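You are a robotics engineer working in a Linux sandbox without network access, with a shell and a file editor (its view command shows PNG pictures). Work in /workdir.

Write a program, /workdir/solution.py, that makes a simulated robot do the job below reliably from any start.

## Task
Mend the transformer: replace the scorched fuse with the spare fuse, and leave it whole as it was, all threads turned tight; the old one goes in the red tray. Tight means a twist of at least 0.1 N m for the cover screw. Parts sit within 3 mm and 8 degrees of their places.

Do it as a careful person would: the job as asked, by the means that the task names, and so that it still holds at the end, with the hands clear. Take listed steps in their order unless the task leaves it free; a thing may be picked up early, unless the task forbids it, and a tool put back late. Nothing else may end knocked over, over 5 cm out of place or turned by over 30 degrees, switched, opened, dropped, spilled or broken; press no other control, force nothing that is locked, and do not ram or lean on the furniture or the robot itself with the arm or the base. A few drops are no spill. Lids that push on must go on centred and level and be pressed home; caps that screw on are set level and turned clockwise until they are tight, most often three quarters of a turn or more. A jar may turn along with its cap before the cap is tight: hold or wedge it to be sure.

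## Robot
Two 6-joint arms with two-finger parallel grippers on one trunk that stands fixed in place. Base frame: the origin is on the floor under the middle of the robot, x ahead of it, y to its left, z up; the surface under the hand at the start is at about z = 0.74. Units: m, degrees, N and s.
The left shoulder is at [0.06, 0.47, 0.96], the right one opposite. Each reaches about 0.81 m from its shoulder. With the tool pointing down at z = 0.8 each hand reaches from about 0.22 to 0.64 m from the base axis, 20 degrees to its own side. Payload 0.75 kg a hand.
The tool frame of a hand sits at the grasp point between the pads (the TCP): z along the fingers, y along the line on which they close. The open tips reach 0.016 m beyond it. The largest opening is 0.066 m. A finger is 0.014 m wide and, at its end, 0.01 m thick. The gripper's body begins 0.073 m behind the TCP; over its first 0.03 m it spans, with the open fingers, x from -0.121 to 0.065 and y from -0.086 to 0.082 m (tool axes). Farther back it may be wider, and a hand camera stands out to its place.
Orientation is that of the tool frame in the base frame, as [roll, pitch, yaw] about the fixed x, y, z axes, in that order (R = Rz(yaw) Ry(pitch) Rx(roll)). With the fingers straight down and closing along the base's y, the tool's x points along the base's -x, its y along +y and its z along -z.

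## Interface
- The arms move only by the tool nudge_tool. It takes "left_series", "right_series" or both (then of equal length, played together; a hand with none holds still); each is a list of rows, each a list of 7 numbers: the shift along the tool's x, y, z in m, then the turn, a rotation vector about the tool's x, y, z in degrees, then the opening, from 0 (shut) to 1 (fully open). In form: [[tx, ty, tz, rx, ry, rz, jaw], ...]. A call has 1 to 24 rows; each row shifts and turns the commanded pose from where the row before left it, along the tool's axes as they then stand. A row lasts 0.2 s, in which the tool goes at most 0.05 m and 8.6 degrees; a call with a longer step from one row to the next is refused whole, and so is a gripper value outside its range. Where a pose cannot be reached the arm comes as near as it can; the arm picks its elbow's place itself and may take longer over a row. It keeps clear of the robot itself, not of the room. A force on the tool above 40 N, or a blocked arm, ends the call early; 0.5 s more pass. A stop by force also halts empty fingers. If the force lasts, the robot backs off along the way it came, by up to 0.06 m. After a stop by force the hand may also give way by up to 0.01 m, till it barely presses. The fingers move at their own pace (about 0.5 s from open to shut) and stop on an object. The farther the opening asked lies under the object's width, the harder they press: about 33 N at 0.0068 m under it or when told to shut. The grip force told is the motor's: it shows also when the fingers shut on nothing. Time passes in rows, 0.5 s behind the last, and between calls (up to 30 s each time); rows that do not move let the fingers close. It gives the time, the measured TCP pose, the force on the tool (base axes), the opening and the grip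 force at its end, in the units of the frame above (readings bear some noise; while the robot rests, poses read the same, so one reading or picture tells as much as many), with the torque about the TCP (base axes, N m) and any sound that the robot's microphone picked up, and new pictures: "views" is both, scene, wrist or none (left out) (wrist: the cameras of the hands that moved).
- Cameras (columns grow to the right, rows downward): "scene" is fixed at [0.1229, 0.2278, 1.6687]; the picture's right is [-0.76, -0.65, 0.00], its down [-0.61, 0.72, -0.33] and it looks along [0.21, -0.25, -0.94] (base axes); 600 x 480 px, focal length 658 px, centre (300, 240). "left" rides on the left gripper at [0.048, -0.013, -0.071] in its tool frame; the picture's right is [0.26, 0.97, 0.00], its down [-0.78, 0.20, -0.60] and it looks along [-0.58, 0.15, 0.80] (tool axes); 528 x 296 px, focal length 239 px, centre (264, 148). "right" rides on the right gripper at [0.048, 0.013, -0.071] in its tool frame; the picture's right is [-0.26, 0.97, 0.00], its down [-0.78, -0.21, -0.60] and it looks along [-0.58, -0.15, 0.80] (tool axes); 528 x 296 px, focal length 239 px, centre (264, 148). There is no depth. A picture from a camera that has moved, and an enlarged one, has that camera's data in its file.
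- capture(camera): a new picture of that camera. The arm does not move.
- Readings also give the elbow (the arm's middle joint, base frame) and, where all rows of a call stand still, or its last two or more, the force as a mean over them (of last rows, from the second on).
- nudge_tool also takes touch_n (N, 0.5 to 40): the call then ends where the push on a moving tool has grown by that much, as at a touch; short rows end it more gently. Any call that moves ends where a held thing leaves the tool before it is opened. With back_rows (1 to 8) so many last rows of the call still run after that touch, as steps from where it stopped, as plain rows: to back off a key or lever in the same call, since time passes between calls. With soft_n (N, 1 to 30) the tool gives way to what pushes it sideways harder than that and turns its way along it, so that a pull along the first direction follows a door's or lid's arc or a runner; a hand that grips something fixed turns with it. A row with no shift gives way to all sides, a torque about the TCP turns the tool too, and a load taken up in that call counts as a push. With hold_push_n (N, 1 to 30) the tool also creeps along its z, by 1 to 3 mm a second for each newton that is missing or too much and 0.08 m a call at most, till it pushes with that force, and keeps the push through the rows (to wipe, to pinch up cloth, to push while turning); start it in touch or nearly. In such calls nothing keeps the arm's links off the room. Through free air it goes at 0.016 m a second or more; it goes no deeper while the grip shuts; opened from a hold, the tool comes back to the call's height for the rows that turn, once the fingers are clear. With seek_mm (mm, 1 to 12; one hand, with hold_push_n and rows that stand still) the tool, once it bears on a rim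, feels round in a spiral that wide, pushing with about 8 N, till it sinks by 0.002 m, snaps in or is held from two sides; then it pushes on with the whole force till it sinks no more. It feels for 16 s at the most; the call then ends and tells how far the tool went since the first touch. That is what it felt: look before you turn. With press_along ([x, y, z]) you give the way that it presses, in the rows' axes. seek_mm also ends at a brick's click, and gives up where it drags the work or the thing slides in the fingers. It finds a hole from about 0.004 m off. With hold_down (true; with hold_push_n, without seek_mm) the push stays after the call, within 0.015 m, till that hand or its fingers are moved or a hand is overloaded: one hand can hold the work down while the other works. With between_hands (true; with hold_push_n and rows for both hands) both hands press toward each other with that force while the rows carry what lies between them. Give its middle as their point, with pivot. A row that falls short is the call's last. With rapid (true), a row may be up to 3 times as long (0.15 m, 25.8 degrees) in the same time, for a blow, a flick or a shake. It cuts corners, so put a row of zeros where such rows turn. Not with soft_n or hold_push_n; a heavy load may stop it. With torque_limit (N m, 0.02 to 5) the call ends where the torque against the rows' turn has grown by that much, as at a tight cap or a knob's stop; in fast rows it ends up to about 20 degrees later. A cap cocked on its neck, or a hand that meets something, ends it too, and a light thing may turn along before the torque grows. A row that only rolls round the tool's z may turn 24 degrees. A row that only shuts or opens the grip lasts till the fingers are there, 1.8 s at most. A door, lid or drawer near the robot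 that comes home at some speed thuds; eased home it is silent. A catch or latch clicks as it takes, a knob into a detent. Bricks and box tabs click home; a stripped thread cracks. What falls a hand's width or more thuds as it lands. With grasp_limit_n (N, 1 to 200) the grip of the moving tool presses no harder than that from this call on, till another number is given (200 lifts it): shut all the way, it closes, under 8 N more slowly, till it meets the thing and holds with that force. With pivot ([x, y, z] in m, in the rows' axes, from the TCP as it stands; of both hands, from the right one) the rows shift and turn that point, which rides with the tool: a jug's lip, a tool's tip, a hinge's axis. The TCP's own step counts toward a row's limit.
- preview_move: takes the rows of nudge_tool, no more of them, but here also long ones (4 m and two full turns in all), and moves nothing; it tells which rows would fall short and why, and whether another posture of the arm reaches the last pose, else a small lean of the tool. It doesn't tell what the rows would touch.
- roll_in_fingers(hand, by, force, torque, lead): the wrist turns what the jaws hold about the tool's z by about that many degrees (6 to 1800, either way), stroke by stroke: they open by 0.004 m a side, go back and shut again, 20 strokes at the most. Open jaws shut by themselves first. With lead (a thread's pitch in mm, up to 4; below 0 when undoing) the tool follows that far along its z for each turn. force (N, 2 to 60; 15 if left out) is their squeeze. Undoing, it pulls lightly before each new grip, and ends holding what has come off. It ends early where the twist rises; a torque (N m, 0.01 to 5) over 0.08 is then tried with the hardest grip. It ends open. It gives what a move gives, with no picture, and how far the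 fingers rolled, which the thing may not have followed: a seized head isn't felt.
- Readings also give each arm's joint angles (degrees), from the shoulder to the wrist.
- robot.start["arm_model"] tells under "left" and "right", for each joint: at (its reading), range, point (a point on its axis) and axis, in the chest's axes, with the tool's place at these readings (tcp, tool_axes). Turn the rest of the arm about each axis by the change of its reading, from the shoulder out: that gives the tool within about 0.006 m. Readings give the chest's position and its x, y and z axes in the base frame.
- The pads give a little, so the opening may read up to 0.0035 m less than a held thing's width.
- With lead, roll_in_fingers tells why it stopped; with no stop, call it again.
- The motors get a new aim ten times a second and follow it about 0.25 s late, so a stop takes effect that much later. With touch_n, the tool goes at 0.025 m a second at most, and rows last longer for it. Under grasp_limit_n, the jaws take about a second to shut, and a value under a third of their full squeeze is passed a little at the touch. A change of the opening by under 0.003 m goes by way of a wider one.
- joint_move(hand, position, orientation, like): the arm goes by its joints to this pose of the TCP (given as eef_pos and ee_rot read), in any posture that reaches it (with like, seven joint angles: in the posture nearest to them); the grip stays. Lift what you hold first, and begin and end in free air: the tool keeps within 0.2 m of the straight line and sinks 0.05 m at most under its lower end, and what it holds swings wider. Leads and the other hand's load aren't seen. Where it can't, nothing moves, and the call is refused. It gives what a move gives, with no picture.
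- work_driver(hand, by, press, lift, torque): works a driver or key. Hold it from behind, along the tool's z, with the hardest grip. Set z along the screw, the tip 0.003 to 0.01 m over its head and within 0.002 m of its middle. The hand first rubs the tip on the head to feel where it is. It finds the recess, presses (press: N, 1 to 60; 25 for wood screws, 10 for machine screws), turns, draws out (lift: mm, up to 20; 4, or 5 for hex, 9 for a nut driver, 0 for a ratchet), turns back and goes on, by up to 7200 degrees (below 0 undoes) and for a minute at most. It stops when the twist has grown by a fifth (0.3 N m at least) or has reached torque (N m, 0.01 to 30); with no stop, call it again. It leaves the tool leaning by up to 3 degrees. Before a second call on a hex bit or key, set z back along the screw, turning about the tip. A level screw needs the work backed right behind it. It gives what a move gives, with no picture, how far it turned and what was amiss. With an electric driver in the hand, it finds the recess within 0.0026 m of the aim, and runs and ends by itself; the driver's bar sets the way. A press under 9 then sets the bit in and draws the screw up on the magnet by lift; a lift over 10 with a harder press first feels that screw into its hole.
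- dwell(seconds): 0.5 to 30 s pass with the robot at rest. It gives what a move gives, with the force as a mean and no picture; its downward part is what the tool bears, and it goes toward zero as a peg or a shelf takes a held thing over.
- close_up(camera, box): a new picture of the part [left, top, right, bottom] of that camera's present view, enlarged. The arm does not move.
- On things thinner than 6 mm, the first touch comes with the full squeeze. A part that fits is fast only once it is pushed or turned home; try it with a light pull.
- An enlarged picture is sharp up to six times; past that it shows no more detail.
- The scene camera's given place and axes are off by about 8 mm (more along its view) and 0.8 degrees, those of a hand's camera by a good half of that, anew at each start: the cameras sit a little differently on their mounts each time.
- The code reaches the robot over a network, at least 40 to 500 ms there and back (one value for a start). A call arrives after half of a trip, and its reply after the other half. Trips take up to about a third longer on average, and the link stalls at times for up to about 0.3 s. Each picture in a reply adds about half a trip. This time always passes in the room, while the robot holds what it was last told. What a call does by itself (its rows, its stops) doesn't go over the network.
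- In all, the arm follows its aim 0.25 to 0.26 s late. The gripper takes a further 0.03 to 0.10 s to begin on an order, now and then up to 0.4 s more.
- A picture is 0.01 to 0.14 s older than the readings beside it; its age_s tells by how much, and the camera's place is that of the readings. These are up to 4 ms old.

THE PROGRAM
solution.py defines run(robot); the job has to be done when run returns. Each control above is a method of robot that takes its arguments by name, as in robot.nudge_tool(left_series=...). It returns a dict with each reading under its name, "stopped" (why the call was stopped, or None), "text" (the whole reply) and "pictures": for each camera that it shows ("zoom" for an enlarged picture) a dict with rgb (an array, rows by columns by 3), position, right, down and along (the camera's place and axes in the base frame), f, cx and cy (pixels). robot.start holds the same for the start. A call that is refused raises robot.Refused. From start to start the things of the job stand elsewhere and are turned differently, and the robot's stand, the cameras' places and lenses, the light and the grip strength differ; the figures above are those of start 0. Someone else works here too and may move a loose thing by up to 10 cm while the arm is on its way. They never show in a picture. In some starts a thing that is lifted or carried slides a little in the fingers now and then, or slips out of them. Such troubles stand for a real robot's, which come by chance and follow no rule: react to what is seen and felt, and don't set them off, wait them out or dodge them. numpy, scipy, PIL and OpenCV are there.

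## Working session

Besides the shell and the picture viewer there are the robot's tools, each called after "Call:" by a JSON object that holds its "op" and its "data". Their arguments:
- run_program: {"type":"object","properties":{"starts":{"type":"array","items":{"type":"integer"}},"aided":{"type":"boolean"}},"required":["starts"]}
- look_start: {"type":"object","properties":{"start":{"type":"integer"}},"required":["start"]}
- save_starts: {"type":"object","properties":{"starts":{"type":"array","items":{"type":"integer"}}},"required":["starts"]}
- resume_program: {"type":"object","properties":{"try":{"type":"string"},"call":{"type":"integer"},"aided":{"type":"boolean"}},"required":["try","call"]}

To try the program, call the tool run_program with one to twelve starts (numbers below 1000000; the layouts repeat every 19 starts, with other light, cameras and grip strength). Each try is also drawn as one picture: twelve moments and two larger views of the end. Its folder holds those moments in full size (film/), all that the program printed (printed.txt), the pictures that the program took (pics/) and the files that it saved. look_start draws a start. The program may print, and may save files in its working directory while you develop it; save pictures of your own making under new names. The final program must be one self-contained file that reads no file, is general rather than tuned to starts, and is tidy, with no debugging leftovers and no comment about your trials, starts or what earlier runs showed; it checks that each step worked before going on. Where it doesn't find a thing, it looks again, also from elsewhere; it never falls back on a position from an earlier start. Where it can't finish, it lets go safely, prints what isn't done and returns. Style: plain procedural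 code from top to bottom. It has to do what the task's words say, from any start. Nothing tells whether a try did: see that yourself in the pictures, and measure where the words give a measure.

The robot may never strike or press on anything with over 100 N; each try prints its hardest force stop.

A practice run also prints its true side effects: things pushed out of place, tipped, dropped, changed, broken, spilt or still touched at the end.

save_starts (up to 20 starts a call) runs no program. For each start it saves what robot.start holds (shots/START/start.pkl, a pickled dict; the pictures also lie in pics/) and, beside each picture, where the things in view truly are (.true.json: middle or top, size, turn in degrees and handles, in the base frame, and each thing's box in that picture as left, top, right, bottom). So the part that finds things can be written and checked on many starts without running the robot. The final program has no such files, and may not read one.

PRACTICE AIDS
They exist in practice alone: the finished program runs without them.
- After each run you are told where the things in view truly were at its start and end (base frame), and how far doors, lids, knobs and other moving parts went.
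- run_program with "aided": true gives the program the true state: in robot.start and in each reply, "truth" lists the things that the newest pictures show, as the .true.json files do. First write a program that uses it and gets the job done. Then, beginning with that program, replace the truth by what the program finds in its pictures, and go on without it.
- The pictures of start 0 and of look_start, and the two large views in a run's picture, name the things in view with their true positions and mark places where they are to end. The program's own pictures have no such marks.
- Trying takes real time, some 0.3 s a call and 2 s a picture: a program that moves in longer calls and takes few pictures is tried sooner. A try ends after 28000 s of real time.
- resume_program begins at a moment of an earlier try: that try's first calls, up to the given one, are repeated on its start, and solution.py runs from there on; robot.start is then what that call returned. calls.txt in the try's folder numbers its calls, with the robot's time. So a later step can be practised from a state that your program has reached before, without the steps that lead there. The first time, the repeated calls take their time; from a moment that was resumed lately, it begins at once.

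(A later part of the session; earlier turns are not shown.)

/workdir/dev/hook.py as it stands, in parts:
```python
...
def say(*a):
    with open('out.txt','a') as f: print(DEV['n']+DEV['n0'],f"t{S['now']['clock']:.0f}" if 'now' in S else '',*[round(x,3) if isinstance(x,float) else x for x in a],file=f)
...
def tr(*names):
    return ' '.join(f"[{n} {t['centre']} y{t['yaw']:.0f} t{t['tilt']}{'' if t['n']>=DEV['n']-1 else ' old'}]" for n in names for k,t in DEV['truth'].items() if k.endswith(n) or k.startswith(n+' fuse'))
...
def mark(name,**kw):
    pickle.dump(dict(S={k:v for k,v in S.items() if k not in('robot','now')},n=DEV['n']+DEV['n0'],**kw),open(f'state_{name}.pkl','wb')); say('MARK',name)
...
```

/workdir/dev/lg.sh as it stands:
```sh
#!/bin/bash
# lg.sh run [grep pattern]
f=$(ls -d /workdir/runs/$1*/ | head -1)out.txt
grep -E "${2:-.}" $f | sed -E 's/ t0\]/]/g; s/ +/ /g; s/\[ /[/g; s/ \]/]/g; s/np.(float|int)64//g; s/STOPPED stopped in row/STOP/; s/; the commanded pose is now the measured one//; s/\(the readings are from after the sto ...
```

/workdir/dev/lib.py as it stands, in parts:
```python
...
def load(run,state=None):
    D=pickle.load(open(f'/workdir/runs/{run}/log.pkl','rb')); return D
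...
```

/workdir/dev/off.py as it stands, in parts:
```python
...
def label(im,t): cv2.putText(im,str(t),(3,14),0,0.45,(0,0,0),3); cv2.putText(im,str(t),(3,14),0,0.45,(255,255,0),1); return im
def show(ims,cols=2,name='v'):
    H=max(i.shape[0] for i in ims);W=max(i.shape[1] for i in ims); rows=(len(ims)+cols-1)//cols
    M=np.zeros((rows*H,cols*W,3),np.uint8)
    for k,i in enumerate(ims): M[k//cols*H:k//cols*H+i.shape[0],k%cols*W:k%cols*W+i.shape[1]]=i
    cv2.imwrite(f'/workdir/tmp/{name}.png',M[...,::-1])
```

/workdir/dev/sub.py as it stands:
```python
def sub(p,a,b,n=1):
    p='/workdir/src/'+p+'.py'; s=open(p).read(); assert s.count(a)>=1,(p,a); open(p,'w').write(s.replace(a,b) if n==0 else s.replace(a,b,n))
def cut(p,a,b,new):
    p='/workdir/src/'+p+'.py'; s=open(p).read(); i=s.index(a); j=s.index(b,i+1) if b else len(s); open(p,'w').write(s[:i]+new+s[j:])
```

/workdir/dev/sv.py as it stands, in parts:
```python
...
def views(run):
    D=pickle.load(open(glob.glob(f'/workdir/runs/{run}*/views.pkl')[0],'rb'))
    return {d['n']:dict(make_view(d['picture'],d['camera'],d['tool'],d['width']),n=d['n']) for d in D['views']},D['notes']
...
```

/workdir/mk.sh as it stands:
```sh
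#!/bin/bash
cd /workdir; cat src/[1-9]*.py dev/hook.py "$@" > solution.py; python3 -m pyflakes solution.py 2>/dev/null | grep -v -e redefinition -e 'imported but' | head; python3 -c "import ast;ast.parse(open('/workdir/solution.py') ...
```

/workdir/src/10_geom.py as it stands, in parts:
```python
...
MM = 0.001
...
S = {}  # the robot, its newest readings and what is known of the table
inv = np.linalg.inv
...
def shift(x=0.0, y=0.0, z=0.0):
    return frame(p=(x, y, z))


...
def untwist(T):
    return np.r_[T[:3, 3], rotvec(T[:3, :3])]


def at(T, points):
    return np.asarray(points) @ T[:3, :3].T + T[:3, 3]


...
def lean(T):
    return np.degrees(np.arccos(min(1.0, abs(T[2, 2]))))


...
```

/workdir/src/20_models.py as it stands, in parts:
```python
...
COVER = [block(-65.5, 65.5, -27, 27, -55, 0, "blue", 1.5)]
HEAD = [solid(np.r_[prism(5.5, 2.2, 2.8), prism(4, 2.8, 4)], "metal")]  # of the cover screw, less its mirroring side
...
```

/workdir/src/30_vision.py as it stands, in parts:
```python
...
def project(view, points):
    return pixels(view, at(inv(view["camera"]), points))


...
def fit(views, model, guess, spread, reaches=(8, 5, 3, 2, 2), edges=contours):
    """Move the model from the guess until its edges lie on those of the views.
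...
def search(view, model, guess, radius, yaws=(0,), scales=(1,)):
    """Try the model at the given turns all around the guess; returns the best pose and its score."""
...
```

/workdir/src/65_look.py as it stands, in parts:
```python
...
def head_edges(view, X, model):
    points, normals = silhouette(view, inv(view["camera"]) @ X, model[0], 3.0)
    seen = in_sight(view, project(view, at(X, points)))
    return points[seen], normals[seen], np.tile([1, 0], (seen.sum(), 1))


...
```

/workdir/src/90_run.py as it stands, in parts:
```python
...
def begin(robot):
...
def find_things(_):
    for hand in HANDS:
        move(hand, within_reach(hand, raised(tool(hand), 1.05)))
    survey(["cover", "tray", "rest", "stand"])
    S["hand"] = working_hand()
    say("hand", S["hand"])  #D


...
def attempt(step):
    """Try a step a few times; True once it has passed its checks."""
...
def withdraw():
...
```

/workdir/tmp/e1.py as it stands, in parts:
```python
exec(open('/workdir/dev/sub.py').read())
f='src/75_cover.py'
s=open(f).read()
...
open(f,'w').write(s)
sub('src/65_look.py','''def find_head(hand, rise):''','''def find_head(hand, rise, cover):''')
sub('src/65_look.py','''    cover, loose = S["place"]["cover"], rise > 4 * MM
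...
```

```bash
cd /workdir && python3 - <<'EOF'
s=open('tmp/e1.py').read()
s="exec(open('/workdir/dev/sub.py').read())\n"+s[s.index("sub('src/65_look.py'"):]
import re
s=re.sub(r"sub\('src/(\w+)\.py'",r"sub('\1'",s)
exec(s)
EOF
cat > dev/g6.py <<'EOF'
@spied
def run(robot):
    begin(robot); find_things(None); hand=S['hand']; attempt(loosen_screw); attempt(open_transformer)
    for k in range(3):
        mark('close'); attempt(close_transformer)
    mark('tighten'); attempt(tighten_screw); say('END',tr('cover','screw','base')); withdraw()
EOF
./mk.sh dev/g6.py; dev/lg.sh 036_start2 | sed -n '/MARK fit_spare/,/MARK close/p' | grep -E 'locate|TROUBLE|at fuse|recogn|seated|relay' | cut -c1-130; echo; dev/lg.sh 036_start4 'TROUBLE|press|above|seated|laid|gripped' 260
```

```text
0 t333 locate .887 [4.4 -2.1 -.1 -.1 -.3 -.3]
0 t333 locate .505 [-6.2 2.5 -.3 -.3 .8 -.4]
0 t336 locate .814 [. . .3 -.3 -. .1]
0 t336 locate .817 [-.1 .1 -. -. -. .]
0 t340 recognise rest [(0.73)] [.22 .1 .76]
0 t343 locate .772 [2. 2.7 -.2 1.5 -. -.1]
0 t345 locate .797 [.4 .4 -. .1 -. -.1]
0 t348 locate .719 [.1 .7 -.5 .1 .1 .1]
0 t350 locate .513 [-.1 . -.1 .1 -.1 -.]
0 t350 at fuse [-1.5 .45 -2.08] F=[-.6, -2.9, 3.4] Tz=-.01 w=30.0 
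0 t352 locate .46 [-.5 -. -. . -.1 -.1]
0 t352 TROUBLE fit_spare the spare is not where it was 
0 t359 locate .881 [-2.3 -4. .1 -.8 . -.9]
0 t359 locate .307 [-6.6 7.9 -1.7 -1.3 1.3 -4.3]
0 t362 locate .829 [.4 .7 .1 -.2 .4 -.2]
0 t362 locate .825 [-.1 .1 .2 . . .]
0 t367 recognise rest [(0.56)] [.22 .09 .76]
0 t369 locate .797 [-3.4 2. -1.1 1.4 .2 -.1]
0 t371 locate .832 [.5 .2 -.1 .1 -. -.]
0 t376 locate .691 [-.4 .9 -.7 .1 -. -.1]
0 t378 locate .458 [-.2 .6 -.2 -. -.1 -.1]
0 t378 TROUBLE fit_spare the spare is not where it was 
0 t386 locate .864 [-1. -4.7 -.2 -.8 .1 -.7]
0 t386 locate .487 [-9.1 6. -.3 -.3 .2 -.8]
0 t389 locate .82 [-.2 .6 .1 -.3 .3 -.1]
0 t389 locate .813 [-.1 .1 .2 -. . .]
0 t393 recognise rest [(0.55)] [.22 .09 .76]
0 t396 locate .82 [-3.7 1.8 -1.6 1.6 .2 -.1]
0 t398 locate .763 [. .4 -.7 -. -. -.]
0 t401 locate .717 [.4 .8 -.2 .1 -. -.]
0 t403 locate .567 [-.4 .3 -.1 .1 -.1 -.1]
0 t403 at fuse [.2 .81 -1.79] F=[.9, 4.3, 3.7] Tz=-.02 w=30.0 
0 t405 locate .45 [.1 .2 . . -.2 -.1]
0 t405 TROUBLE fit_spare the spare is not where it was 
0 t412 locate .874 [-1.6 -4.7 . -.9 .2 -.8]
0 t412 locate .483 [-8.1 6. -.1 -.3 .3 -.9]
0 t415 locate .83 [.3 .5 .1 -.2 .2 -.2]
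0 t415 locate .835 [-. .1 .2 -. -. -.]
0 t419 recognise rest [(0.82)] [.22 .1 .76]
0 t422 locate .778 [2.9 2. 1.4 1.6 -.3 -.1]
0 t424 locate .799 [-.2 -.1 -.8 . . -.]
0 t427 locate .687 [.2 .8 -.6 . .1 -.]
0 t429 locate .536 [. .2 -. . .3 -.1]
0 t429 at fuse [1.56 .18 .93] F=[-5.1, -19.0, 2.2] Tz=-.03 w=30.0 
0 t431 locate .506 [.2 .3 .1 -.2 .1 -.1]
0 t431 at fuse [-.44 -.55 3.5] F=[6.1, 21.9, -4.0] Tz=-.05 w=30.0 
0 t439 locate .759 [-2.6 -4.1 -.3 -.8 .4 -1.]
0 t442 locate .702 [.2 . -.2 -1.1 .5 -.2]
0 t444 locate .642 [.3 .8 .1 -1.1 .5 -.1]
0 t466 locate .758 [-1.1 1.3 .3 -.9 .5 -.]
0 t466 seated .562 [.8 -.8 1.5 . -2.4 -1.1] 
0 t469 locate .858 [-.9 -.9 .4 -1.2 1.2 .2]
0 t469 locate .531 [-1.2 1.5 . .6 -.6 .1]
0 t472 locate .775 [-.2 .5 -.1 .2 -.6 -.1]
0 t472 locate .778 [-.1 .1 .1 -. -.1 .]

0 t255 gripped scorched 
0 t293 gripped spare 
0 t303 laid [1.3 .1 1.7 .1 .1 -.2] F=[.9, -.1, 9.3] Tz=0.0 w=8.3 
0 t340 gripped spare 
0 t351 above [.3 -1.1 -.3 .1 . -.1] F=[-1.1, -4.0, 1.2] Tz=0.03 w=8.8 
0 t354 press 8 [-1.9 -.1 -8.3 .1 -.9 -.3] F=[2.1, .7, 10.1] Tz=0.08 w=8.8 
0 t358 press 2 [-5.6 -.1 -9. -.1 1.2 -.1] F=[-11.6, -16.3, 9.0] Tz=-.02 w=8.8 
0 t360 press 8 [-9.3 .5 -5. -.3 -7.1 -.2] F=[-1.7, -6.4, 12.0] Tz=0.09 w=8.8 
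0 t363 press 20 [-10.8 .4 -2.9 -.4 -7.5 -.2] F=[-6.4, -11.9, 20.7] Tz=0.02 w=8.8 
0 t365 TROUBLE fit_spare the spare fuse did not snap in 
0 t375 laid [-1.4 -1. 2.3 -.1 .1 .1] F=[1.2, .8, 4.3] Tz=0.09 w=8.8 
0 t400 gripped spare 
0 t409 above [-.4 .5 1.4 .1 .2 .] F=[-1.3, -3.0, 4.5] Tz=0.03 w=8.8 
0 t412 press 8 [-2.1 .5 -4.2 .1 -.5 -.] F=[-.2, -1.3, 12.1] Tz=0.02 w=8.8 
0 t417 press 2 [-6.8 -.3 -5.2 -. 1.2 .] F=[-8.9, -14.7, 4.1] Tz=0.02 w=8.8 
0 t419 press 8 [-8.6 -.1 -2.3 -. -6.3 -.1] F=[-1.1, -1.6, 11.7] Tz=0.07 w=8.8 heard: snap 
0 t422 press 20 [-9.3 -.1 -1.3 -.1 -6.7 -.1] F=[-4.5, -9.0, 20.0] Tz=0.07 w=8.8 
0 t428 seated .715 [.8 -.7 3.4 . -4.8 -.3] 
```

Call:
{"op": "run_program", "data": {"starts": [19,2,4], "aided": true}}

```text
start 19: the program ran to its end; ended at 1038 s after 619 calls; force stops 0; side effects: none; picture: runs/037_start19/film.png
truly, at the start (base frame, m): transformer base middle [0.259, -0.012, 0.768], turned -103.0 degrees; blue transformer cover middle [0.262, 0.002, 0.772], turned -103.0 degrees; spare fuse middle [0.212, 0.216, 0.764], turned -86.0 degrees; cover screw middle [0.262, 0.002, 0.796], turned -103.0 degrees; red tray top [0.369, -0.012, 0.744], turned 95.0 degrees; orange screwdriver middle [0.416, -0.214, 0.85], turned -70.0 degrees; wooden tool stand middle [0.414, -0.21, 0.773], turned -65.0 degrees; red tray middle [0.369, -0.012, 0.752], turned 95.0 degrees; wooden fuse rest middle [0.214, 0.198, 0.751], turned -86.0 degrees; transformer leaflet middle [0.616, 0.048, 0.873], turned -91.0 degrees
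truly, at the end (base frame, m): transformer base middle [0.253, -0.005, 0.768], turned -103.0 degrees; blue transformer cover middle [0.256, 0.009, 0.772], turned -103.0 degrees; spare fuse middle [0.212, 0.216, 0.764], turned -86.0 degrees; cover screw middle [0.256, 0.009, 0.796], turned -39.0 degrees; red tray top [0.369, -0.012, 0.744], turned 95.0 degrees; orange screwdriver middle [0.416, -0.214, 0.85], turned -70.0 degrees; wooden fuse rest middle [0.214, 0.198, 0.751], turned -86.0 degrees; wooden tool stand middle [0.414, -0.21, 0.773], turned -65.0 degrees
close_transformer: the cover screw is not to be seen
close_transformer: the cover does not go down over the base

start 2: the program ran to its end; ended at 1000 s after 576 calls; force stops 0; side effects: none; picture: runs/037_start2/film.png
truly, at the start (base frame, m): transformer base middle [0.3, -0.183, 0.768], turned -86.0 degrees; blue transformer cover middle [0.299, -0.169, 0.772], turned -86.0 degrees; spare fuse middle [0.225, 0.092, 0.764], turned -90.0 degrees; cover screw middle [0.299, -0.169, 0.796], turned -86.0 degrees; red tray top [0.357, -0.023, 0.744], turned -18.0 degrees; red tray middle [0.357, -0.023, 0.752], turned -18.0 degrees; orange screwdriver middle [0.432, -0.26, 0.85], turned -77.0 degrees; wooden fuse rest middle [0.225, 0.074, 0.751], turned -90.0 degrees; wooden tool stand middle [0.431, -0.255, 0.773], turned -71.0 degrees; transformer leaflet middle [0.662, -0.046, 0.873], turned -88.0 degrees
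truly, at the end (base frame, m): transformer base middle [0.294, -0.19, 0.768], turned -85.0 degrees; blue transformer cover middle [0.293, -0.177, 0.772], turned -85.0 degrees; spare fuse middle [0.225, 0.092, 0.764], turned -90.0 degrees; cover screw middle [0.293, -0.176, 0.796], turned 42.0 degrees; red tray top [0.357, -0.023, 0.744], turned -18.0 degrees; orange screwdriver middle [0.432, -0.26, 0.85], turned -77.0 degrees; wooden tool stand middle [0.431, -0.255, 0.773], turned -71.0 degrees; cream cord switch middle [0.42, 0.6, 0.748], turned -20.0 degrees; wooden fuse rest middle [0.225, 0.074, 0.751], turned -90.0 degrees

start 4: the program ran to its end; ended at 824 s after 567 calls; force stops 0; side effects: none; picture: runs/037_start4/film.png
truly, at the start (base frame, m): transformer base middle [0.333, -0.075, 0.768], turned -119.0 degrees; blue transformer cover middle [0.34, -0.063, 0.772], turned -119.0 degrees; spare fuse middle [0.277, 0.166, 0.764], turned -92.0 degrees; cover screw middle [0.34, -0.063, 0.796], turned -119.0 degrees; red tray top [0.44, 0.13, 0.744], turned -90.0 degrees; wooden fuse rest middle [0.277, 0.148, 0.751], turned -92.0 degrees; orange screwdriver middle [0.452, -0.318, 0.85], turned -123.0 degrees; red tray middle [0.44, 0.13, 0.752], turned -90.0 degrees; wooden tool stand middle [0.455, -0.314, 0.773], turned -117.0 degrees
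truly, at the end (base frame, m): transformer base middle [0.327, -0.082, 0.768], turned -119.0 degrees; blue transformer cover middle [0.335, -0.07, 0.772], turned -119.0 degrees; spare fuse middle [0.277, 0.166, 0.764], turned -92.0 degrees; cover screw middle [0.334, -0.07, 0.796], turned -54.0 degrees; red tray top [0.44, 0.13, 0.744], turned -90.0 degrees; orange screwdriver middle [0.452, -0.318, 0.85], turned -123.0 degrees; wooden tool stand middle [0.455, -0.314, 0.773], turned -117.0 degrees; wooden fuse rest middle [0.277, 0.148, 0.751], turned -92.0 degrees; red tray middle [0.44, 0.13, 0.752], turned -90.0 degrees
close_transformer: the cover does not go down over the base
```

```bash
cd /workdir && for r in 037_start19 037_start4; do echo == $r; dev/lg.sh $r | sed -n '/MARK close/,/MARK tighten/p' | grep -E 'offset|peck|down|seat|TROUBLE|MARK|released' | sed -E 's/ F=\[[^,]*,[^,]*, ([^]]*)\].*/ F\1/; s/ t[0-9]+ / /' | awk '/offset/{ if (match($0,/\[[^]]*\]/)) { split(substr($0,RSTART+1,RLENGTH-2),a," "); if (a[3]<14) printf "(%s %s %s %s)",a[1],a[2],a[3],$NF; next}} {print ""; print $0}' | grep . | cut -c1-420; done
```

```text
== 037_start19
146 MARK close
155 seat [269.85 -5.49 796.84] 796.718 [base [.259, -.015, .768] y-103]
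(-.7 -1.4 10.7 F2.1)(.4 -1.1 10.9 F-5.5)(-.4 -.1 11.1 F-6.2)(.5 1.6 8.9 F5.7)(.2 2.1 8.1 F9.9)(.2 2.1 8. F9.9)(.2 4.6 8. F9.9)(-.1 3.5 8. F-4.6)(-1.7 2.1 9.9 F-5.1)(-1.3 2.3 11. F-6.5)(.9 -.2 12.6 F1.5)(.8 -.4 12.5 F.7)(.4 .3 12.3 F.6)(-.2 -1.5 5.1 F2.8)(-.2 -1.2 2.6 F2.0)(.6 -1.2 2.6 F2.0)
196 TROUBLE close_transformer the cover screw is not to be seen [cover [.262, -.002, .775] y-103 t2] [base [.259, -.015, .768] y-103] [screw [.263, -.002, .804] y-2 t24] [spare [.212, .216, .764]
(1. .3 2. F2.7)
211 released [cover [.291, .208, .767] y-89] [base [.259, -.015, .768] y-103] [screw [.291, .208, .791] y16]
220 seat [272.64 -3.24 796.84] 795.393 [base [.259, -.015, .768] y-103]
(-.4 -1.5 10.1 F1.6)(-.8 -.9 11.9 F-5.5)(-.7 -.2 12.6 F-5.8)(1.1 1.3 12.9 F-.4)(.5 .5 12.8 F1.1)(-.1 -.7 12.1 F1.7)(-.3 -.3 4.5 F4.0)(-.4 -.3 4.4 F4.0)
254 peck [.24 -.5] [screw [.262, -.001, .802] y2] [cover [.262, -.002, .777] y-103 t1] [base [.259, -.015, .768] y-103]
(-.2 -.2 .7 F4.5)
258 down [-.47 -.65] [screw [.262, -.001, .802] y2] [cover [.262, -.002, .773] y-103 t1] [base [.259, -.015, .768] y-103]
261 released [cover [.262, -.001, .772] y-103] [base [.259, -.015, .768] y-103] [screw [.262, -.001, .802] y2]
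261 MARK close
(1.3 -.2 1.4 F.5)
290 released [cover [.291, .221, .767] y-87] [base [.256, -.009, .768] y-103] [screw [.289, .222, .791] y18]
299 seat [265.35 .74 796.84] 797.566 [base [.256, -.009, .768] y-103]
(-.5 -.2 12.4 F2.1)(-.1 -.6 3. F2.8)(-1. -.6 3.1 F2.8)
326 peck [1.44 1.22] [screw [.259, .005, .802] y2] [cover [.259, .005, .775] y-103 t1] [base [.256, -.009, .768] y-103]
(-.5 .2 .4 F4.6)
330 down [.79 .39] [screw [.259, .005, .802] y2] [cover [.259, .004, .773] y-103] [base [.256, -.009, .768] y-103]
333 released [cover [.259, .004, .772] y-103] [base [.256, -.009, .768] y-103] [screw [.259, .005, .802] y2]
333 MARK close
(3.3 -. 1.5 F4.0)
361 released [cover [.291, .204, .767] y-88] [base [.254, -.003, .768] y-103] [screw [.29, .204, .791] y18]
370 seat [266.32 7.65 796.84] 796.152 [base [.254, -.003, .768] y-103]
(-1. -1.2 8.2 F2.3)(-.7 -1.9 13.7 F-7.2)(-.7 -.6 10.8 F1.8)(.2 1.2 12.3 F-5.8)(.7 .7 13. F-3.1)(-.7 -.7 11.4 F.3)(1.2 -.4 8.7 F5.7)(3.3 -.8 5.1 F8.0)(4. -.8 5.1 F8.0)
405 peck [4.28 -1.69] [screw [.255, .005, .804] y-7 t32] [cover [.256, .006, .777] y-103 t3] [base [.254, -.003, .768] y-103]
(-.7 .3 5.1 F8.0)(-3.9 .5 5. F-6.6)(-4.5 1.1 13.3 F-6.1)(-1.5 -.5 10.9 F1.3)(-1. -.4 11.7 F-5.0)(-.6 1. 12.1 F-5.5)(-.5 2.1 12.6 F-4.0)(-. 1. 7.7 F5.0)(.6 1.1 5.3 F7.3)(1.7 1.1 5.2 F7.3)
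417 peck [4.41 3.29] [screw [.257, .002, .805] y-5 t25] [cover [.257, .005, .777] y-103 t3] [base [.254, -.004, .768] y-103]
(-.6 -.5 5.2 F7.3)(-.8 -.5 7.1 F-5.5)(-.9 -2.9 13.2 F-7.8)(-1. 1.9 12.7 F3.1)(-1. .7 10.8 F2.2)(-.8 1.1 11.4 F-8.3)(-.7 .9 12.3 F-7.5)(-.5 .1 8. F5.9)(.3 .3 4.7 F9.0)(.7 .4 4.7 F9.0)
429 peck [-1.57 -.14] [screw [.258, .001, .8] y-10 t4] [cover [.257, .004, .777] y-103 t4] [base [.254, -.005, .768] y-103]
(.7 .5 4.7 F5.0)
433 down [-6.26 -.92] [screw [.258, .001, .8] y-10 t4] [cover [.257, .004, .777] y-103 t4] [base [.254, -.005, .768] y-103]
433 TROUBLE close_transformer the cover does not go down over the base [cover [.257, .004, .777] y-103 t4] [base [.254, -.005, .768] y-103] [screw [.258, .001, .8] y-10 t4] [spare [.212, .216, .7
(2.5 -.4 2.2 F-.3)
448 released [cover [.29, .204, .767] y-88] [base [.254, -.005, .768] y-103] [screw [.291, .203, .791] y4]
457 seat [262.52 4.45 796.84] 797.525 [base [.254, -.005, .768] y-103]
(-1.2 -.9 11.6 F3.3)(-.3 .4 10.5 F-1.9)(.1 -.4 3.8 F2.9)(-.1 -.3 3.8 F2.9)
486 peck [-1.74 .33] [screw [.257, .009, .802] y-10] [cover [.257, .009, .776] y-103 t1] [base [.254, -.005, .768] y-103]
(-.1 .4 1.1 F3.8)
490 down [-2.5 -.71] [screw [.257, .009, .802] y-10] [cover [.257, .008, .773] y-103 t1] [base [.254, -.005, .768] y-103]
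493 released [cover [.257, .008, .772] y-103] [base [.254, -.005, .768] y-103] [screw [.257, .009, .802] y-10]
493 MARK tighten
== 037_start4
157 MARK close
166 seat [339.75 -67.47 799.88] 799.937 [base [.33, -.076, .768] y-120]
(-.2 .4 12.9 F2.6)(-.4 .2 4. F2.8)(-.4 .3 4.1 F2.8)
191 peck [-1.91 -1.23] [screw [.337, -.064, .802] y-17] [cover [.337, -.065, .776] y-119 t1] [base [.33, -.077, .768] y-120]
(-1. .3 .6 F3.0)
195 down [-.92 -1.53] [screw [.337, -.064, .802] y-17] [cover [.338, -.064, .773] y-120 t1] [base [.33, -.077, .768] y-120]
198 released [cover [.337, -.064, .772] y-120] [base [.33, -.077, .768] y-120] [screw [.337, -.064, .802] y-17]
198 MARK close
(-2.4 .6 -.6 F3.0)
228 released [cover [.424, -.12, .767] y-120] [base [.327, -.082, .768] y-120] [screw [.424, -.121, .791] y-21]
237 seat [336.83 -73.82 799.88] 799.695 [base [.327, -.082, .768] y-120]
(-1.5 .6 12.9 F2.6)(.1 -.2 11.5 F1.3)(-1.2 -.6 5.5 F2.5)(-.8 -.3 3.8 F3.8)(-.8 -.2 3.9 F3.8)
265 peck [-6.37 -2.42] [screw [.334, -.069, .804] y-17 t26] [cover [.334, -.07, .776] y-120 t1] [base [.327, -.082, .768] y-120]
(.7 .3 3.9 F3.8)(2.7 .3 9.4 F-6.4)(2.6 .3 12.2 F-7.4)(-.1 -.7 12.8 F-3.2)(-.4 1. 12. F.0)(1.5 .3 12.2 F-.8)(.2 -.9 12.4 F1.7)(-1.5 1. 7.4 F6.5)(-1.6 .2 3.2 F5.6)(-1. .1 3.2 F5.6)
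278 peck [-1.99 1.54] [screw [.335, -.069, .805] y-20 t6] [cover [.335, -.069, .776] y-120 t3] [base [.327, -.083, .768] y-119]
(.6 -.5 3.2 F5.6)(.3 -. 8.6 F-7.0)(.7 -.3 12.6 F-7.7)(.8 .1 13.1 F-.2)(.8 .1 13. F2.5)(.4 -.1 12.5 F3.4)(-.8 . 6.5 F4.1)(-.6 .1 3.8 F5.4)(-.9 .1 3.9 F5.4)
289 peck [-3.66 .5] [screw [.336, -.068, .805] y-20] [cover [.336, -.068, .776] y-119 t3] [base [.327, -.083, .768] y-119]
(.8 -.1 3.9 F5.4)(1.5 -.6 7.5 F-5.9)(1.6 -.5 13.6 F-7.8)(1.3 -.7 11.2 F1.6)(1.1 -.6 11.2 F-5.3)(-.7 . 11.7 F-5.0)(-.8 -.1 11.9 F-6.9)(-.9 .1 7.3 F2.3)(-.5 -.2 3.8 F3.5)(-.8 -.2 3.8 F3.5)
301 peck [-1.78 1.14] [screw [.337, -.067, .805] y-19 t10] [cover [.337, -.067, .776] y-120 t3] [base [.328, -.081, .768] y-119]
(-1. -.3 3.7 F2.8)
305 down [1.78 .34] [screw [.337, -.067, .805] y-19 t8] [cover [.337, -.067, .776] y-120 t3] [base [.328, -.081, .768] y-119]
305 TROUBLE close_transformer the cover does not go down over the base [cover [.337, -.067, .776] y-120 t3] [base [.328, -.081, .768] y-119] [screw [.337, -.067, .805] y-19 t8] [spare [.277, .166
(-3.3 -.5 .6 F4.3)
321 released [cover [.439, -.103, .767] y-121] [base [.328, -.081, .768] y-119] [screw [.439, -.103, .791] y-21]
330 seat [337.35 -72.6 799.88] 799.461 [base [.328, -.081, .768] y-119]
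(.4 -. 11.9 F2.9)(-.1 -.2 4.3 F1.7)(-.1 -.1 4.3 F1.7)
357 peck [-1.06 -.24] [screw [.335, -.069, .802] y-17] [cover [.335, -.07, .777] y-119] [base [.328, -.081, .768] y-119]
(-.2 -.2 -. F3.7)
361 down [-2.44 .3] [screw [.335, -.069, .802] y-17] [cover [.335, -.069, .773] y-119] [base [.328, -.081, .768] y-119]
364 released [cover [.335, -.069, .772] y-119] [base [.328, -.081, .768] y-119] [screw [.335, -.069, .802] y-17]
364 MARK close
(-2.1 .6 -.3 F2.0)
390 released [cover [.424, -.12, .767] y-119] [base [.325, -.086, .768] y-120] [screw [.425, -.121, .791] y-18]
399 seat [334.4 -78.12 799.88] 799.453 [base [.325, -.086, .768] y-120]
(1.2 -.4 12.1 F2.5)(.1 .5 11.9 F1.5)(-.5 -.5 5.7 F3.4)(-.4 -.7 3.4 F1.3)(-.2 -.6 3.5 F1.3)
426 peck [-3.01 .25] [screw [.332, -.074, .802] y-19] [cover [.332, -.075, .776] y-119 t1] [base [.325, -.087, .768] y-119]
(.8 -.1 3.5 F1.3)(1. -.2 11.7 F-6.0)(-.8 .2 12.8 F-5.1)(1.6 .4 12.8 F.3)(-. .3 11.9 F2.0)(.1 -.1 4.2 F4.0)(-. -.1 4.2 F4.0)
435 peck [1.49 -.36] [screw [.332, -.075, .802] y-19] [cover [.332, -.074, .777] y-119] [base [.325, -.087, .768] y-119]
(.1 -. .3 F3.3)
439 down [1.45 -.24] [screw [.332, -.075, .802] y-19] [cover [.332, -.074, .773] y-119] [base [.325, -.087, .768] y-119]
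442 released [cover [.332, -.074, .772] y-119] [base [.325, -.087, .768] y-119] [screw [.332, -.075, .802] y-19]
442 MARK tighten
```

```bash
cd /workdir && cat dev/sv.py | head -45; cat > tmp/t7.py <<'EOF'
exec(open('/workdir/dev/sv.py').read().split("if __name__")[0])
import re
def head(v,C,rise):
    g=np.arange(-6,7,3)*MM
    X,s=max((fit([v],HEAD,C@shift(x,y,rise),[3*MM,3*MM,3*MM,12,12,.1],(5,3,2,2),head_edges) for x in g for y in g if np.hypot(x,y)<.007),key=lambda f:f[1])
    eye=at(inv(C),v['camera'][:3,3]); p=at(inv(C)@X,[0,0,.003])
    return np.r_[(eye+(p-eye)*(.003+rise-eye[2])/(p-eye)[2])[:2]*1e3*np.sign(eye[0]),(p[2]-rise)*1e3-3,lean(inv(C)@X),s]
for run in sys.argv[1:]:
    V,N=views(run); L=open(f'runs/{run}/out.txt').read().split('\n')
    cov=[t for t in N if 'X' in t and len(t['model'])==1 and t['model'][0]['stuff']=='blue']
    for i,l in enumerate(L):
        if ' peck ' in l or 'not to be seen' in l:
            n=int(l.split()[0]); z=float(re.search(r'\[([^\]]*)\]',[m for m in L[:i] if 'offset' in m][-1]).group(1).split()[2])
            h=max(k for k in V if k<n-1 and V[k]['f']>400)
            c=[t for t in cov if t['n']<h and t['n']>h-14][0 if 0 else -1]; held=inv(V[c['n']]['tool'])@c['X']
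            a=head(V[h],V[h]['tool']@held,0); b=head(V[n],V[n]['tool']@held,(6-z)*MM)
            v=V[n-1]; X,s=fit([v],COVER,v['tool']@held,[.3*MM,.5*MM,3*MM,1,5,1.5])
            print(n,z,'hang',a.round(1),'d',(b-a)[:3].round(1),b[3:].round(1),'cov',(untwist(inv(v['tool']@held)@X)*K)[[0,2,4]].round(1),' '.join(re.findall(r'(?:screw|cover) \[[^\]]*, ([^\]]*)\] y\S+ (t\d+)',l)[k][j] for k in(0,1) for j in (0,1)))
EOF
python3 tmp/t7.py 037_start19 037_start4 037_start2
```

```text
"sv.py run cols scale [n ...] : draw noted fits on the views"
exec(open('/workdir/dev/off.py').read())
def views(run):
    D=pickle.load(open(glob.glob(f'/workdir/runs/{run}*/views.pkl')[0],'rb'))
    return {d['n']:dict(make_view(d['picture'],d['camera'],d['tool'],d['width']),n=d['n']) for d in D['views']},D['notes']
if __name__=='__main__':
    V,N=views(sys.argv[1]); s=float(sys.argv[3]); want=[int(a) for a in sys.argv[4:]] or list(V); ims=[]
    for n in want:
        v=V[n]; im=cv2.resize(v['rgb'],None,fx=s,fy=s,interpolation=cv2.INTER_CUBIC)
        for t in N:
            if t['n']==n and 'model' in t: draw(v,t['X'],eval(t['model']) if isinstance(t['model'],str) else t['model'],s,im)
        ims.append(label(im,n))
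    show(ims,int(sys.argv[2])); print(list(V))
196 2.6 hang [-0.1  0.6 -1.3  3.5  0.9] d [ 1.  -5.6  1.3] [24.1  0.8] cov [0.2 0.  0.1] 0.775 t2 0.804 t24
254 4.4 hang [ 0.1  0.1 -1.3  3.8  0.9] d [-0.1  0.5  0.4] [3.2 1. ] cov [-0.  -0.1 -0.1] 0.802 t0 0.777 t1
326 3.1 hang [ 1.2  0.7 -1.2  3.6  0.9] d [-0.6 -1.3  0.3] [3.  0.9] cov [-0.2 -0.  -0.1] 0.802 t0 0.775 t1
405 5.1 hang [-0.2 -1.2 -1.1  3.5  0.9] d [-4.9  1.7 -1.5] [11.   0.6] cov [0.2 0.1 3.2] 0.804 t32 0.777 t3
417 5.2 hang [ 0.4  0.  -1.3  2.5  0.8] d [-5.9 -3.1  3.4] [6.5 0.7] cov [0.2 0.1 2.6] 0.805 t25 0.777 t3
429 4.7 hang [-1.  -1.3 -1.3  1.6  0.9] d [ 0.8  0.1 -1.3] [3.7 0.9] cov [0.1 0.1 4.1] 0.8 t4 0.777 t4
486 3.8 hang [-1.1 -0.6 -1.2  3.5  0.9] d [ 2.  -0.3  0.1] [3.3 0.9] cov [-0.1 -0.1 -0.1] 0.802 t0 0.776 t1
191 4.1 hang [ 2.9  0.4  1.4 12.3  0.8] d [-2.  -1.1 -1.2] [3.5 0.8] cov [-0.   0.  -0.1] 0.802 t0 0.776 t1
265 3.9 hang [ 3.3  0.3 -1.7 21.8  0.6] d [-6.7 -2.6  1.8] [26.2  0.7] cov [0.  0.1 0.6] 0.804 t26 0.776 t1
278 3.2 hang [ 2.3 -0.9  1.3 11.8  0.8] d [-1.6  1.3  1.2] [5.3 0.9] cov [ 0.1 -0.1 -3. ] 0.805 t6 0.776 t3
289 3.9 hang [ 2.9 -0.4  1.5 11.7  0.8] d [-4.3  0.6  0.9] [1.6 0.9] cov [-0.1  0.1 -3.1] 0.805 t0 0.776 t3
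301 3.8 hang [ 2.1 -0.6  1.6 12.6  0.9] d [-2.3  1.1  1.2] [8.9 0.9] cov [-0.1 -0.  -2.4] 0.805 t10 0.776 t3
357 4.3 hang [ 3.1 -0.2  1.2 11.8  0.8] d [-1.  -0.2 -0.4] [14.8  0.8] cov [-0.  -0.   1.1] 0.802 t0 0.777 t0
426 3.5 hang [ 3.4 -0.3  1.5 12.6  0.8] d [-2.8  0.4 -1.5] [2.6 0.8] cov [0.1 0.1 0.3] 0.802 t0 0.776 t1
435 4.2 hang [ 1.7 -0.3  1.1 11.   0.8] d [-0.2  0.1 -1.1] [2.8 0.8] cov [-0.  -0.  -0.2] 0.802 t0 0.777 t0
204 3.1 hang [-0.5 -0.7 -0.8  4.5  0.9] d [0.3 1.5 0.3] [4.1 0.9] cov [-0.  -0.   0.1] 0.802 t0 0.776 t1
275 3.0 hang [ 0.3  0.5 -1.   4.6  0.9] d [-0.4  0.   0.2] [4.  0.9] cov [-0.  -0.   0.1] 0.802 t0 0.776 t1
344 3.6 hang [-0.6  1.4 -0.8  3.7  0.9] d [ 1.1 -0.8 -0.2] [3.4 0.9] cov [-0.1 -0.   0. ] 0.802 t0 0.776 t1
```

```bash
cd /workdir && cat > tmp/t8.py <<'EOF'
exec(open('/workdir/dev/sv.py').read().split("if __name__")[0])
ims=[]
for run,ns in (('037_start4',(191,265,301,426)),('037_start19',(254,405))):
    V,N=views(run)
    for n in ns:
        h=max(k for k in V if k<n-1 and V[k]['f']>400)
        for k in (h,n):
            v=V[k]; im=v['rgb'].copy()
            for t in N:
                if t['n']==k and 'X' in t:
                    p,_,_=head_edges(v,t['X'],HEAD)
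                    for u in project(v,at(t['X'],p))[::3]: cv2.circle(im,tuple(int(round(a)) for a in u),1,(255,0,0),-1)
            ims.append(label(im[18:278,134:394].copy(),k))
show(ims,4)
EOF
python3 tmp/t8.py
```

```text
(no output)
```

View /workdir/tmp/v.png

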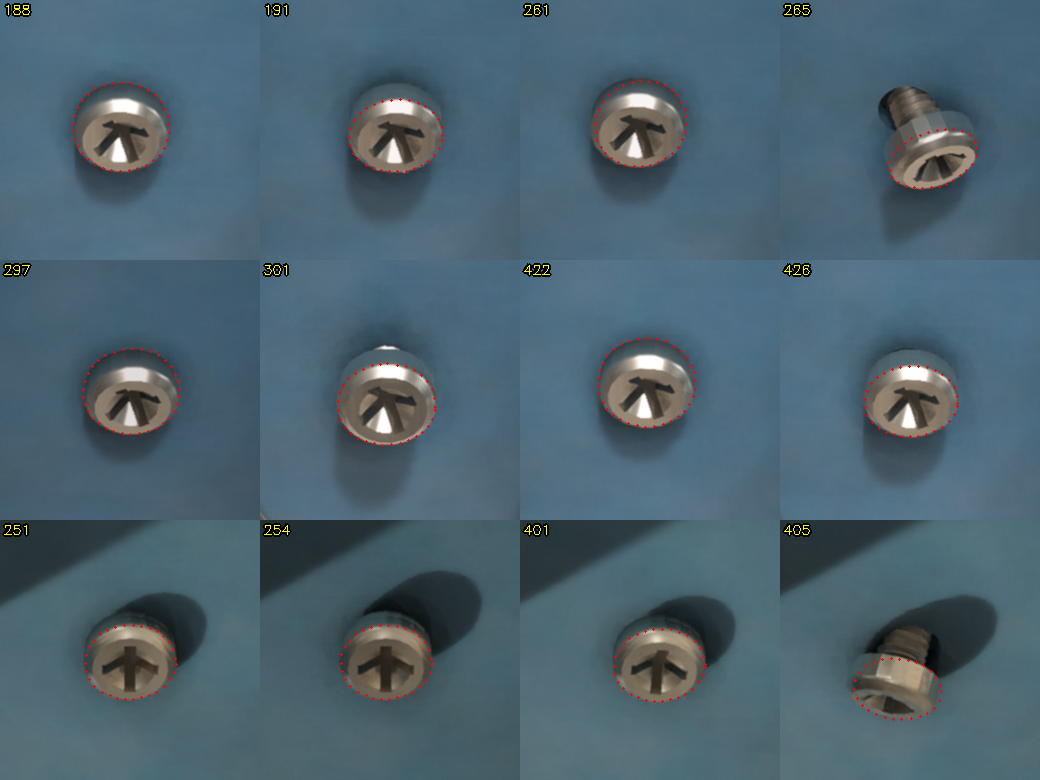

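```bash
cd /workdir && dev/lg.sh 037_start19 | awk '$1>=388 && $1<=405' | cut -c1-150; dev/lg.sh 037_start4 | awk '$1>=253 && $1<=265' | cut -c1-150; python3 - <<'EOF'
import pickle,numpy as np
np.set_printoptions(precision=2,suppress=True,linewidth=200)
D=pickle.load(open('/workdir/runs/037_start19/views.pkl','rb'))
for t in D['notes']:
    if 'move' in t and 388<=t['n']<=403: print(t['n'],t['move'][:,[1,2,3]].T.round(2).tolist())
EOF
```

```text
390 t607 offset [-.4 .4 43.6 -.2 .2 .3] F=[1.7, -2.5, 2.2] Tz=-.05 w=53.6 
391 t609 offset [.4 .8 27.4 -.2 .2 .3] F=[.5, -1.7, 2.3] Tz=-.03 w=53.6 
392 t610 offset [-1.8 -.7 16.7 -.1 -.1 -.1] F=[.6, -.6, 2.5] Tz=0.05 w=53.6 
393 t610 cover in hand .991 [-.9 . -.1 -.2 -.5 -.2] F=[.6, -.6, 2.5] Tz=0.05 w=53.6 [cover [.257, .011, .788] y-103]
393 t610 offset [-2.7 -.6 16.6 -.3 -.6 -.3] F=[.6, -.6, 2.5] Tz=0.05 w=53.6 
394 t613 offset [-1. -1.2 8.2 -.3 -.7 .] F=[-1.5, 5.9, 2.3] Tz=-.06 w=53.6 
395 t618 offset [-.7 -1.9 13.7 -.4 -.9 .1] F=[1.3, -3.0, -7.2] Tz=0.01 w=53.6 
396 t622 offset [-.7 -.6 10.8 -.1 -1. .1] F=[-3.2, 9.0, 1.8] Tz=0.02 w=53.6 
397 t627 offset [.2 1.2 12.3 .5 -1.3 -.2] F=[3.3, -9.9, -5.8] Tz=0.07 w=53.6 
398 t629 offset [.7 .7 13. .3 -1.4 .1] F=[4.7, -9.7, -3.1] Tz=-.07 w=53.6 
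399 t633 offset [-.7 -.7 11.4 -.1 -1. .1] F=[-2.4, 5.9, .3] Tz=-.06 w=53.6 
402 t642 offset [1.2 -.4 8.7 .3 -1. -.1] F=[-4.1, 7.9, 5.7] Tz=0.07 w=53.6 
403 t644 offset [3.3 -.8 5.1 .4 -1. -.4] F=[-2.4, 4.7, 8.0] Tz=0.03 w=53.5 
404 t644 cover in hand 1.0 [.7 -. -. -.3 3.4 -.2] F=[-2.4, 4.7, 8.0] Tz=0.03 w=53.5 [cover [.256, .006, .777] y-103 t3]
404 t644 offset [4. -.8 5.1 .1 2.4 -.6] F=[-2.4, 4.7, 8.0] Tz=0.03 w=53.5 
405 t644 peck [4.28 -1.69] [screw [.255, .005, .804] y-7 t32] [cover [.256, .006, .777] y-103 t3] [base [.254, -.003, .768] y-103]
405 t644 offset [-.7 .3 5.1 .1 2.4 -.6] F=[-2.4, 4.7, 8.0] Tz=0.03 w=53.5 
253 t358 cover in hand .894 [-.4 .1 .1 -.2 -.2 -.1] F=[.4, .5, 2.5] Tz=0.02 w=53.8 [cover [.34, -.067, .849] y-120 t1]
255 t360 offset [.9 -.5 44.8 -.2 .1 .2] F=[1.1, 2.5, 3.4] Tz=0.06 w=53.8 
256 t362 offset [.9 -.9 28.2 -.2 . .3] F=[.5, 1.8, 3.5] Tz=0.08 w=53.8 
257 t364 offset [1.1 -.9 14.9 -.2 -.5 -.3] F=[-.9, -2.4, 2.6] Tz=-.06 w=53.8 
258 t364 cover in hand .947 [-1. .1 -.1 -.1 -.1 -.2] F=[-.9, -2.4, 2.6] Tz=-.06 w=53.8 [cover [.333, -.071, .787] y-120 t1]
258 t364 offset [.2 -.8 14.8 -.4 -.6 -.5] F=[-.9, -2.4, 2.6] Tz=-.06 w=53.8 
259 t365 offset [-1.5 .6 12.9 .1 -.1 -.2] F=[.8, .9, 2.6] Tz=-.04 w=53.8 
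260 t367 offset [.1 -.2 11.5 -.2 -.5 .3] F=[-.6, -.3, 1.3] Tz=-.06 w=53.8 
262 t370 offset [-1.2 -.6 5.5 . -.4 -.4] F=[-.7, -2.0, 2.5] Tz=-.03 w=53.8 
263 t371 offset [-.8 -.3 3.8 -. -.5 -.1] F=[-1.8, -1.2, 3.8] Tz=-.1 w=53.8 
264 t371 cover in hand .922 [. .1 .1 -.3 .7 -.] F=[-1.8, -1.2, 3.8] Tz=-.1 w=53.8 [cover [.334, -.07, .776] y-120 t1]
264 t371 offset [-.8 -.2 3.9 -.3 .2 -.1] F=[-1.8, -1.2, 3.8] Tz=-.1 w=53.8 
265 t371 peck [-6.37 -2.42] [screw [.334, -.069, .804] y-17 t26] [cover [.334, -.07, .776] y-120 t1] [base [.327, -.082, .768] y-120]
265 t371 offset [.7 .3 3.9 -.3 .2 -.1] F=[-1.8, -1.2, 3.8] Tz=-.1 w=53.8 
388 [[0.82, -0.08, -0.92, 0.02], [0.25, 0.47, 0.0, -0.03], [-0.08, -0.44, 0.0, -0.73]]
389 [[-0.19, -0.1, -0.44, -0.02], [0.25, 0.5, 0.0, 0.07], [-0.08, 0.29, 0.1, 0.24]]
390 [[-0.71, 1.34, 1.54, 1.64], [0.25, 1.73, 0.0, 1.45], [0.08, 0.05, 0.0, 0.11]]
391 [[0.82, 1.12, 0.0, 1.52], [0.25, 1.17, 0.0, 0.56], [0.01, -0.07, -0.06, -0.0]]
392 [[0.82, 0.69, 0.0, 0.28], [0.25, 1.11, 0.0, 1.74], [-0.08, -0.07, 0.0, 0.05]]
394 [[0.82, 0.5, 0.0, 0.95], [0.25, 0.0, 0.0, -0.01], [-0.08, 0.3, 0.15, 0.09]]
395 [[0.82, -0.54, -1.65, -0.64], [0.25, -0.0, -0.0, 0.03], [0.08, -0.02, -0.03, 0.23]]
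396 [[-0.82, 0.18, 1.65, 0.25], [0.22, 0.0, 0.0, 0.15], [-0.08, -0.39, 0.0, -0.21]]
397 [[0.75, -0.14, -1.58, -0.18], [0.07, -0.0, -0.0, 0.02], [-0.08, -0.05, 0.0, -0.38]]
398 [[-0.79, 0.03, 0.56, -0.02], [0.05, 0.0, 0.0, -0.11], [-0.08, 0.25, 0.15, 0.26]]
399 [[-0.17, 0.12, 0.99, 0.14], [0.16, -0.0, -0.0, 0.08], [0.06, 0.05, 0.01, 0.11]]
400 [[0.8, -0.08, -1.25, 0.04], [0.07, -0.0, -0.0, -0.19], [0.0, -0.08, -0.06, 0.16]]
402 [[-0.56, 0.83, 1.39, 0.4], [0.25, 0.0, 0.0, -0.08], [-0.08, -0.36, 0.0, -0.52]]
403 [[0.82, 0.65, 0.0, 0.59], [0.25, 0.0, 0.0, -0.36], [-0.08, -0.33, 0.0, -0.1]]
```

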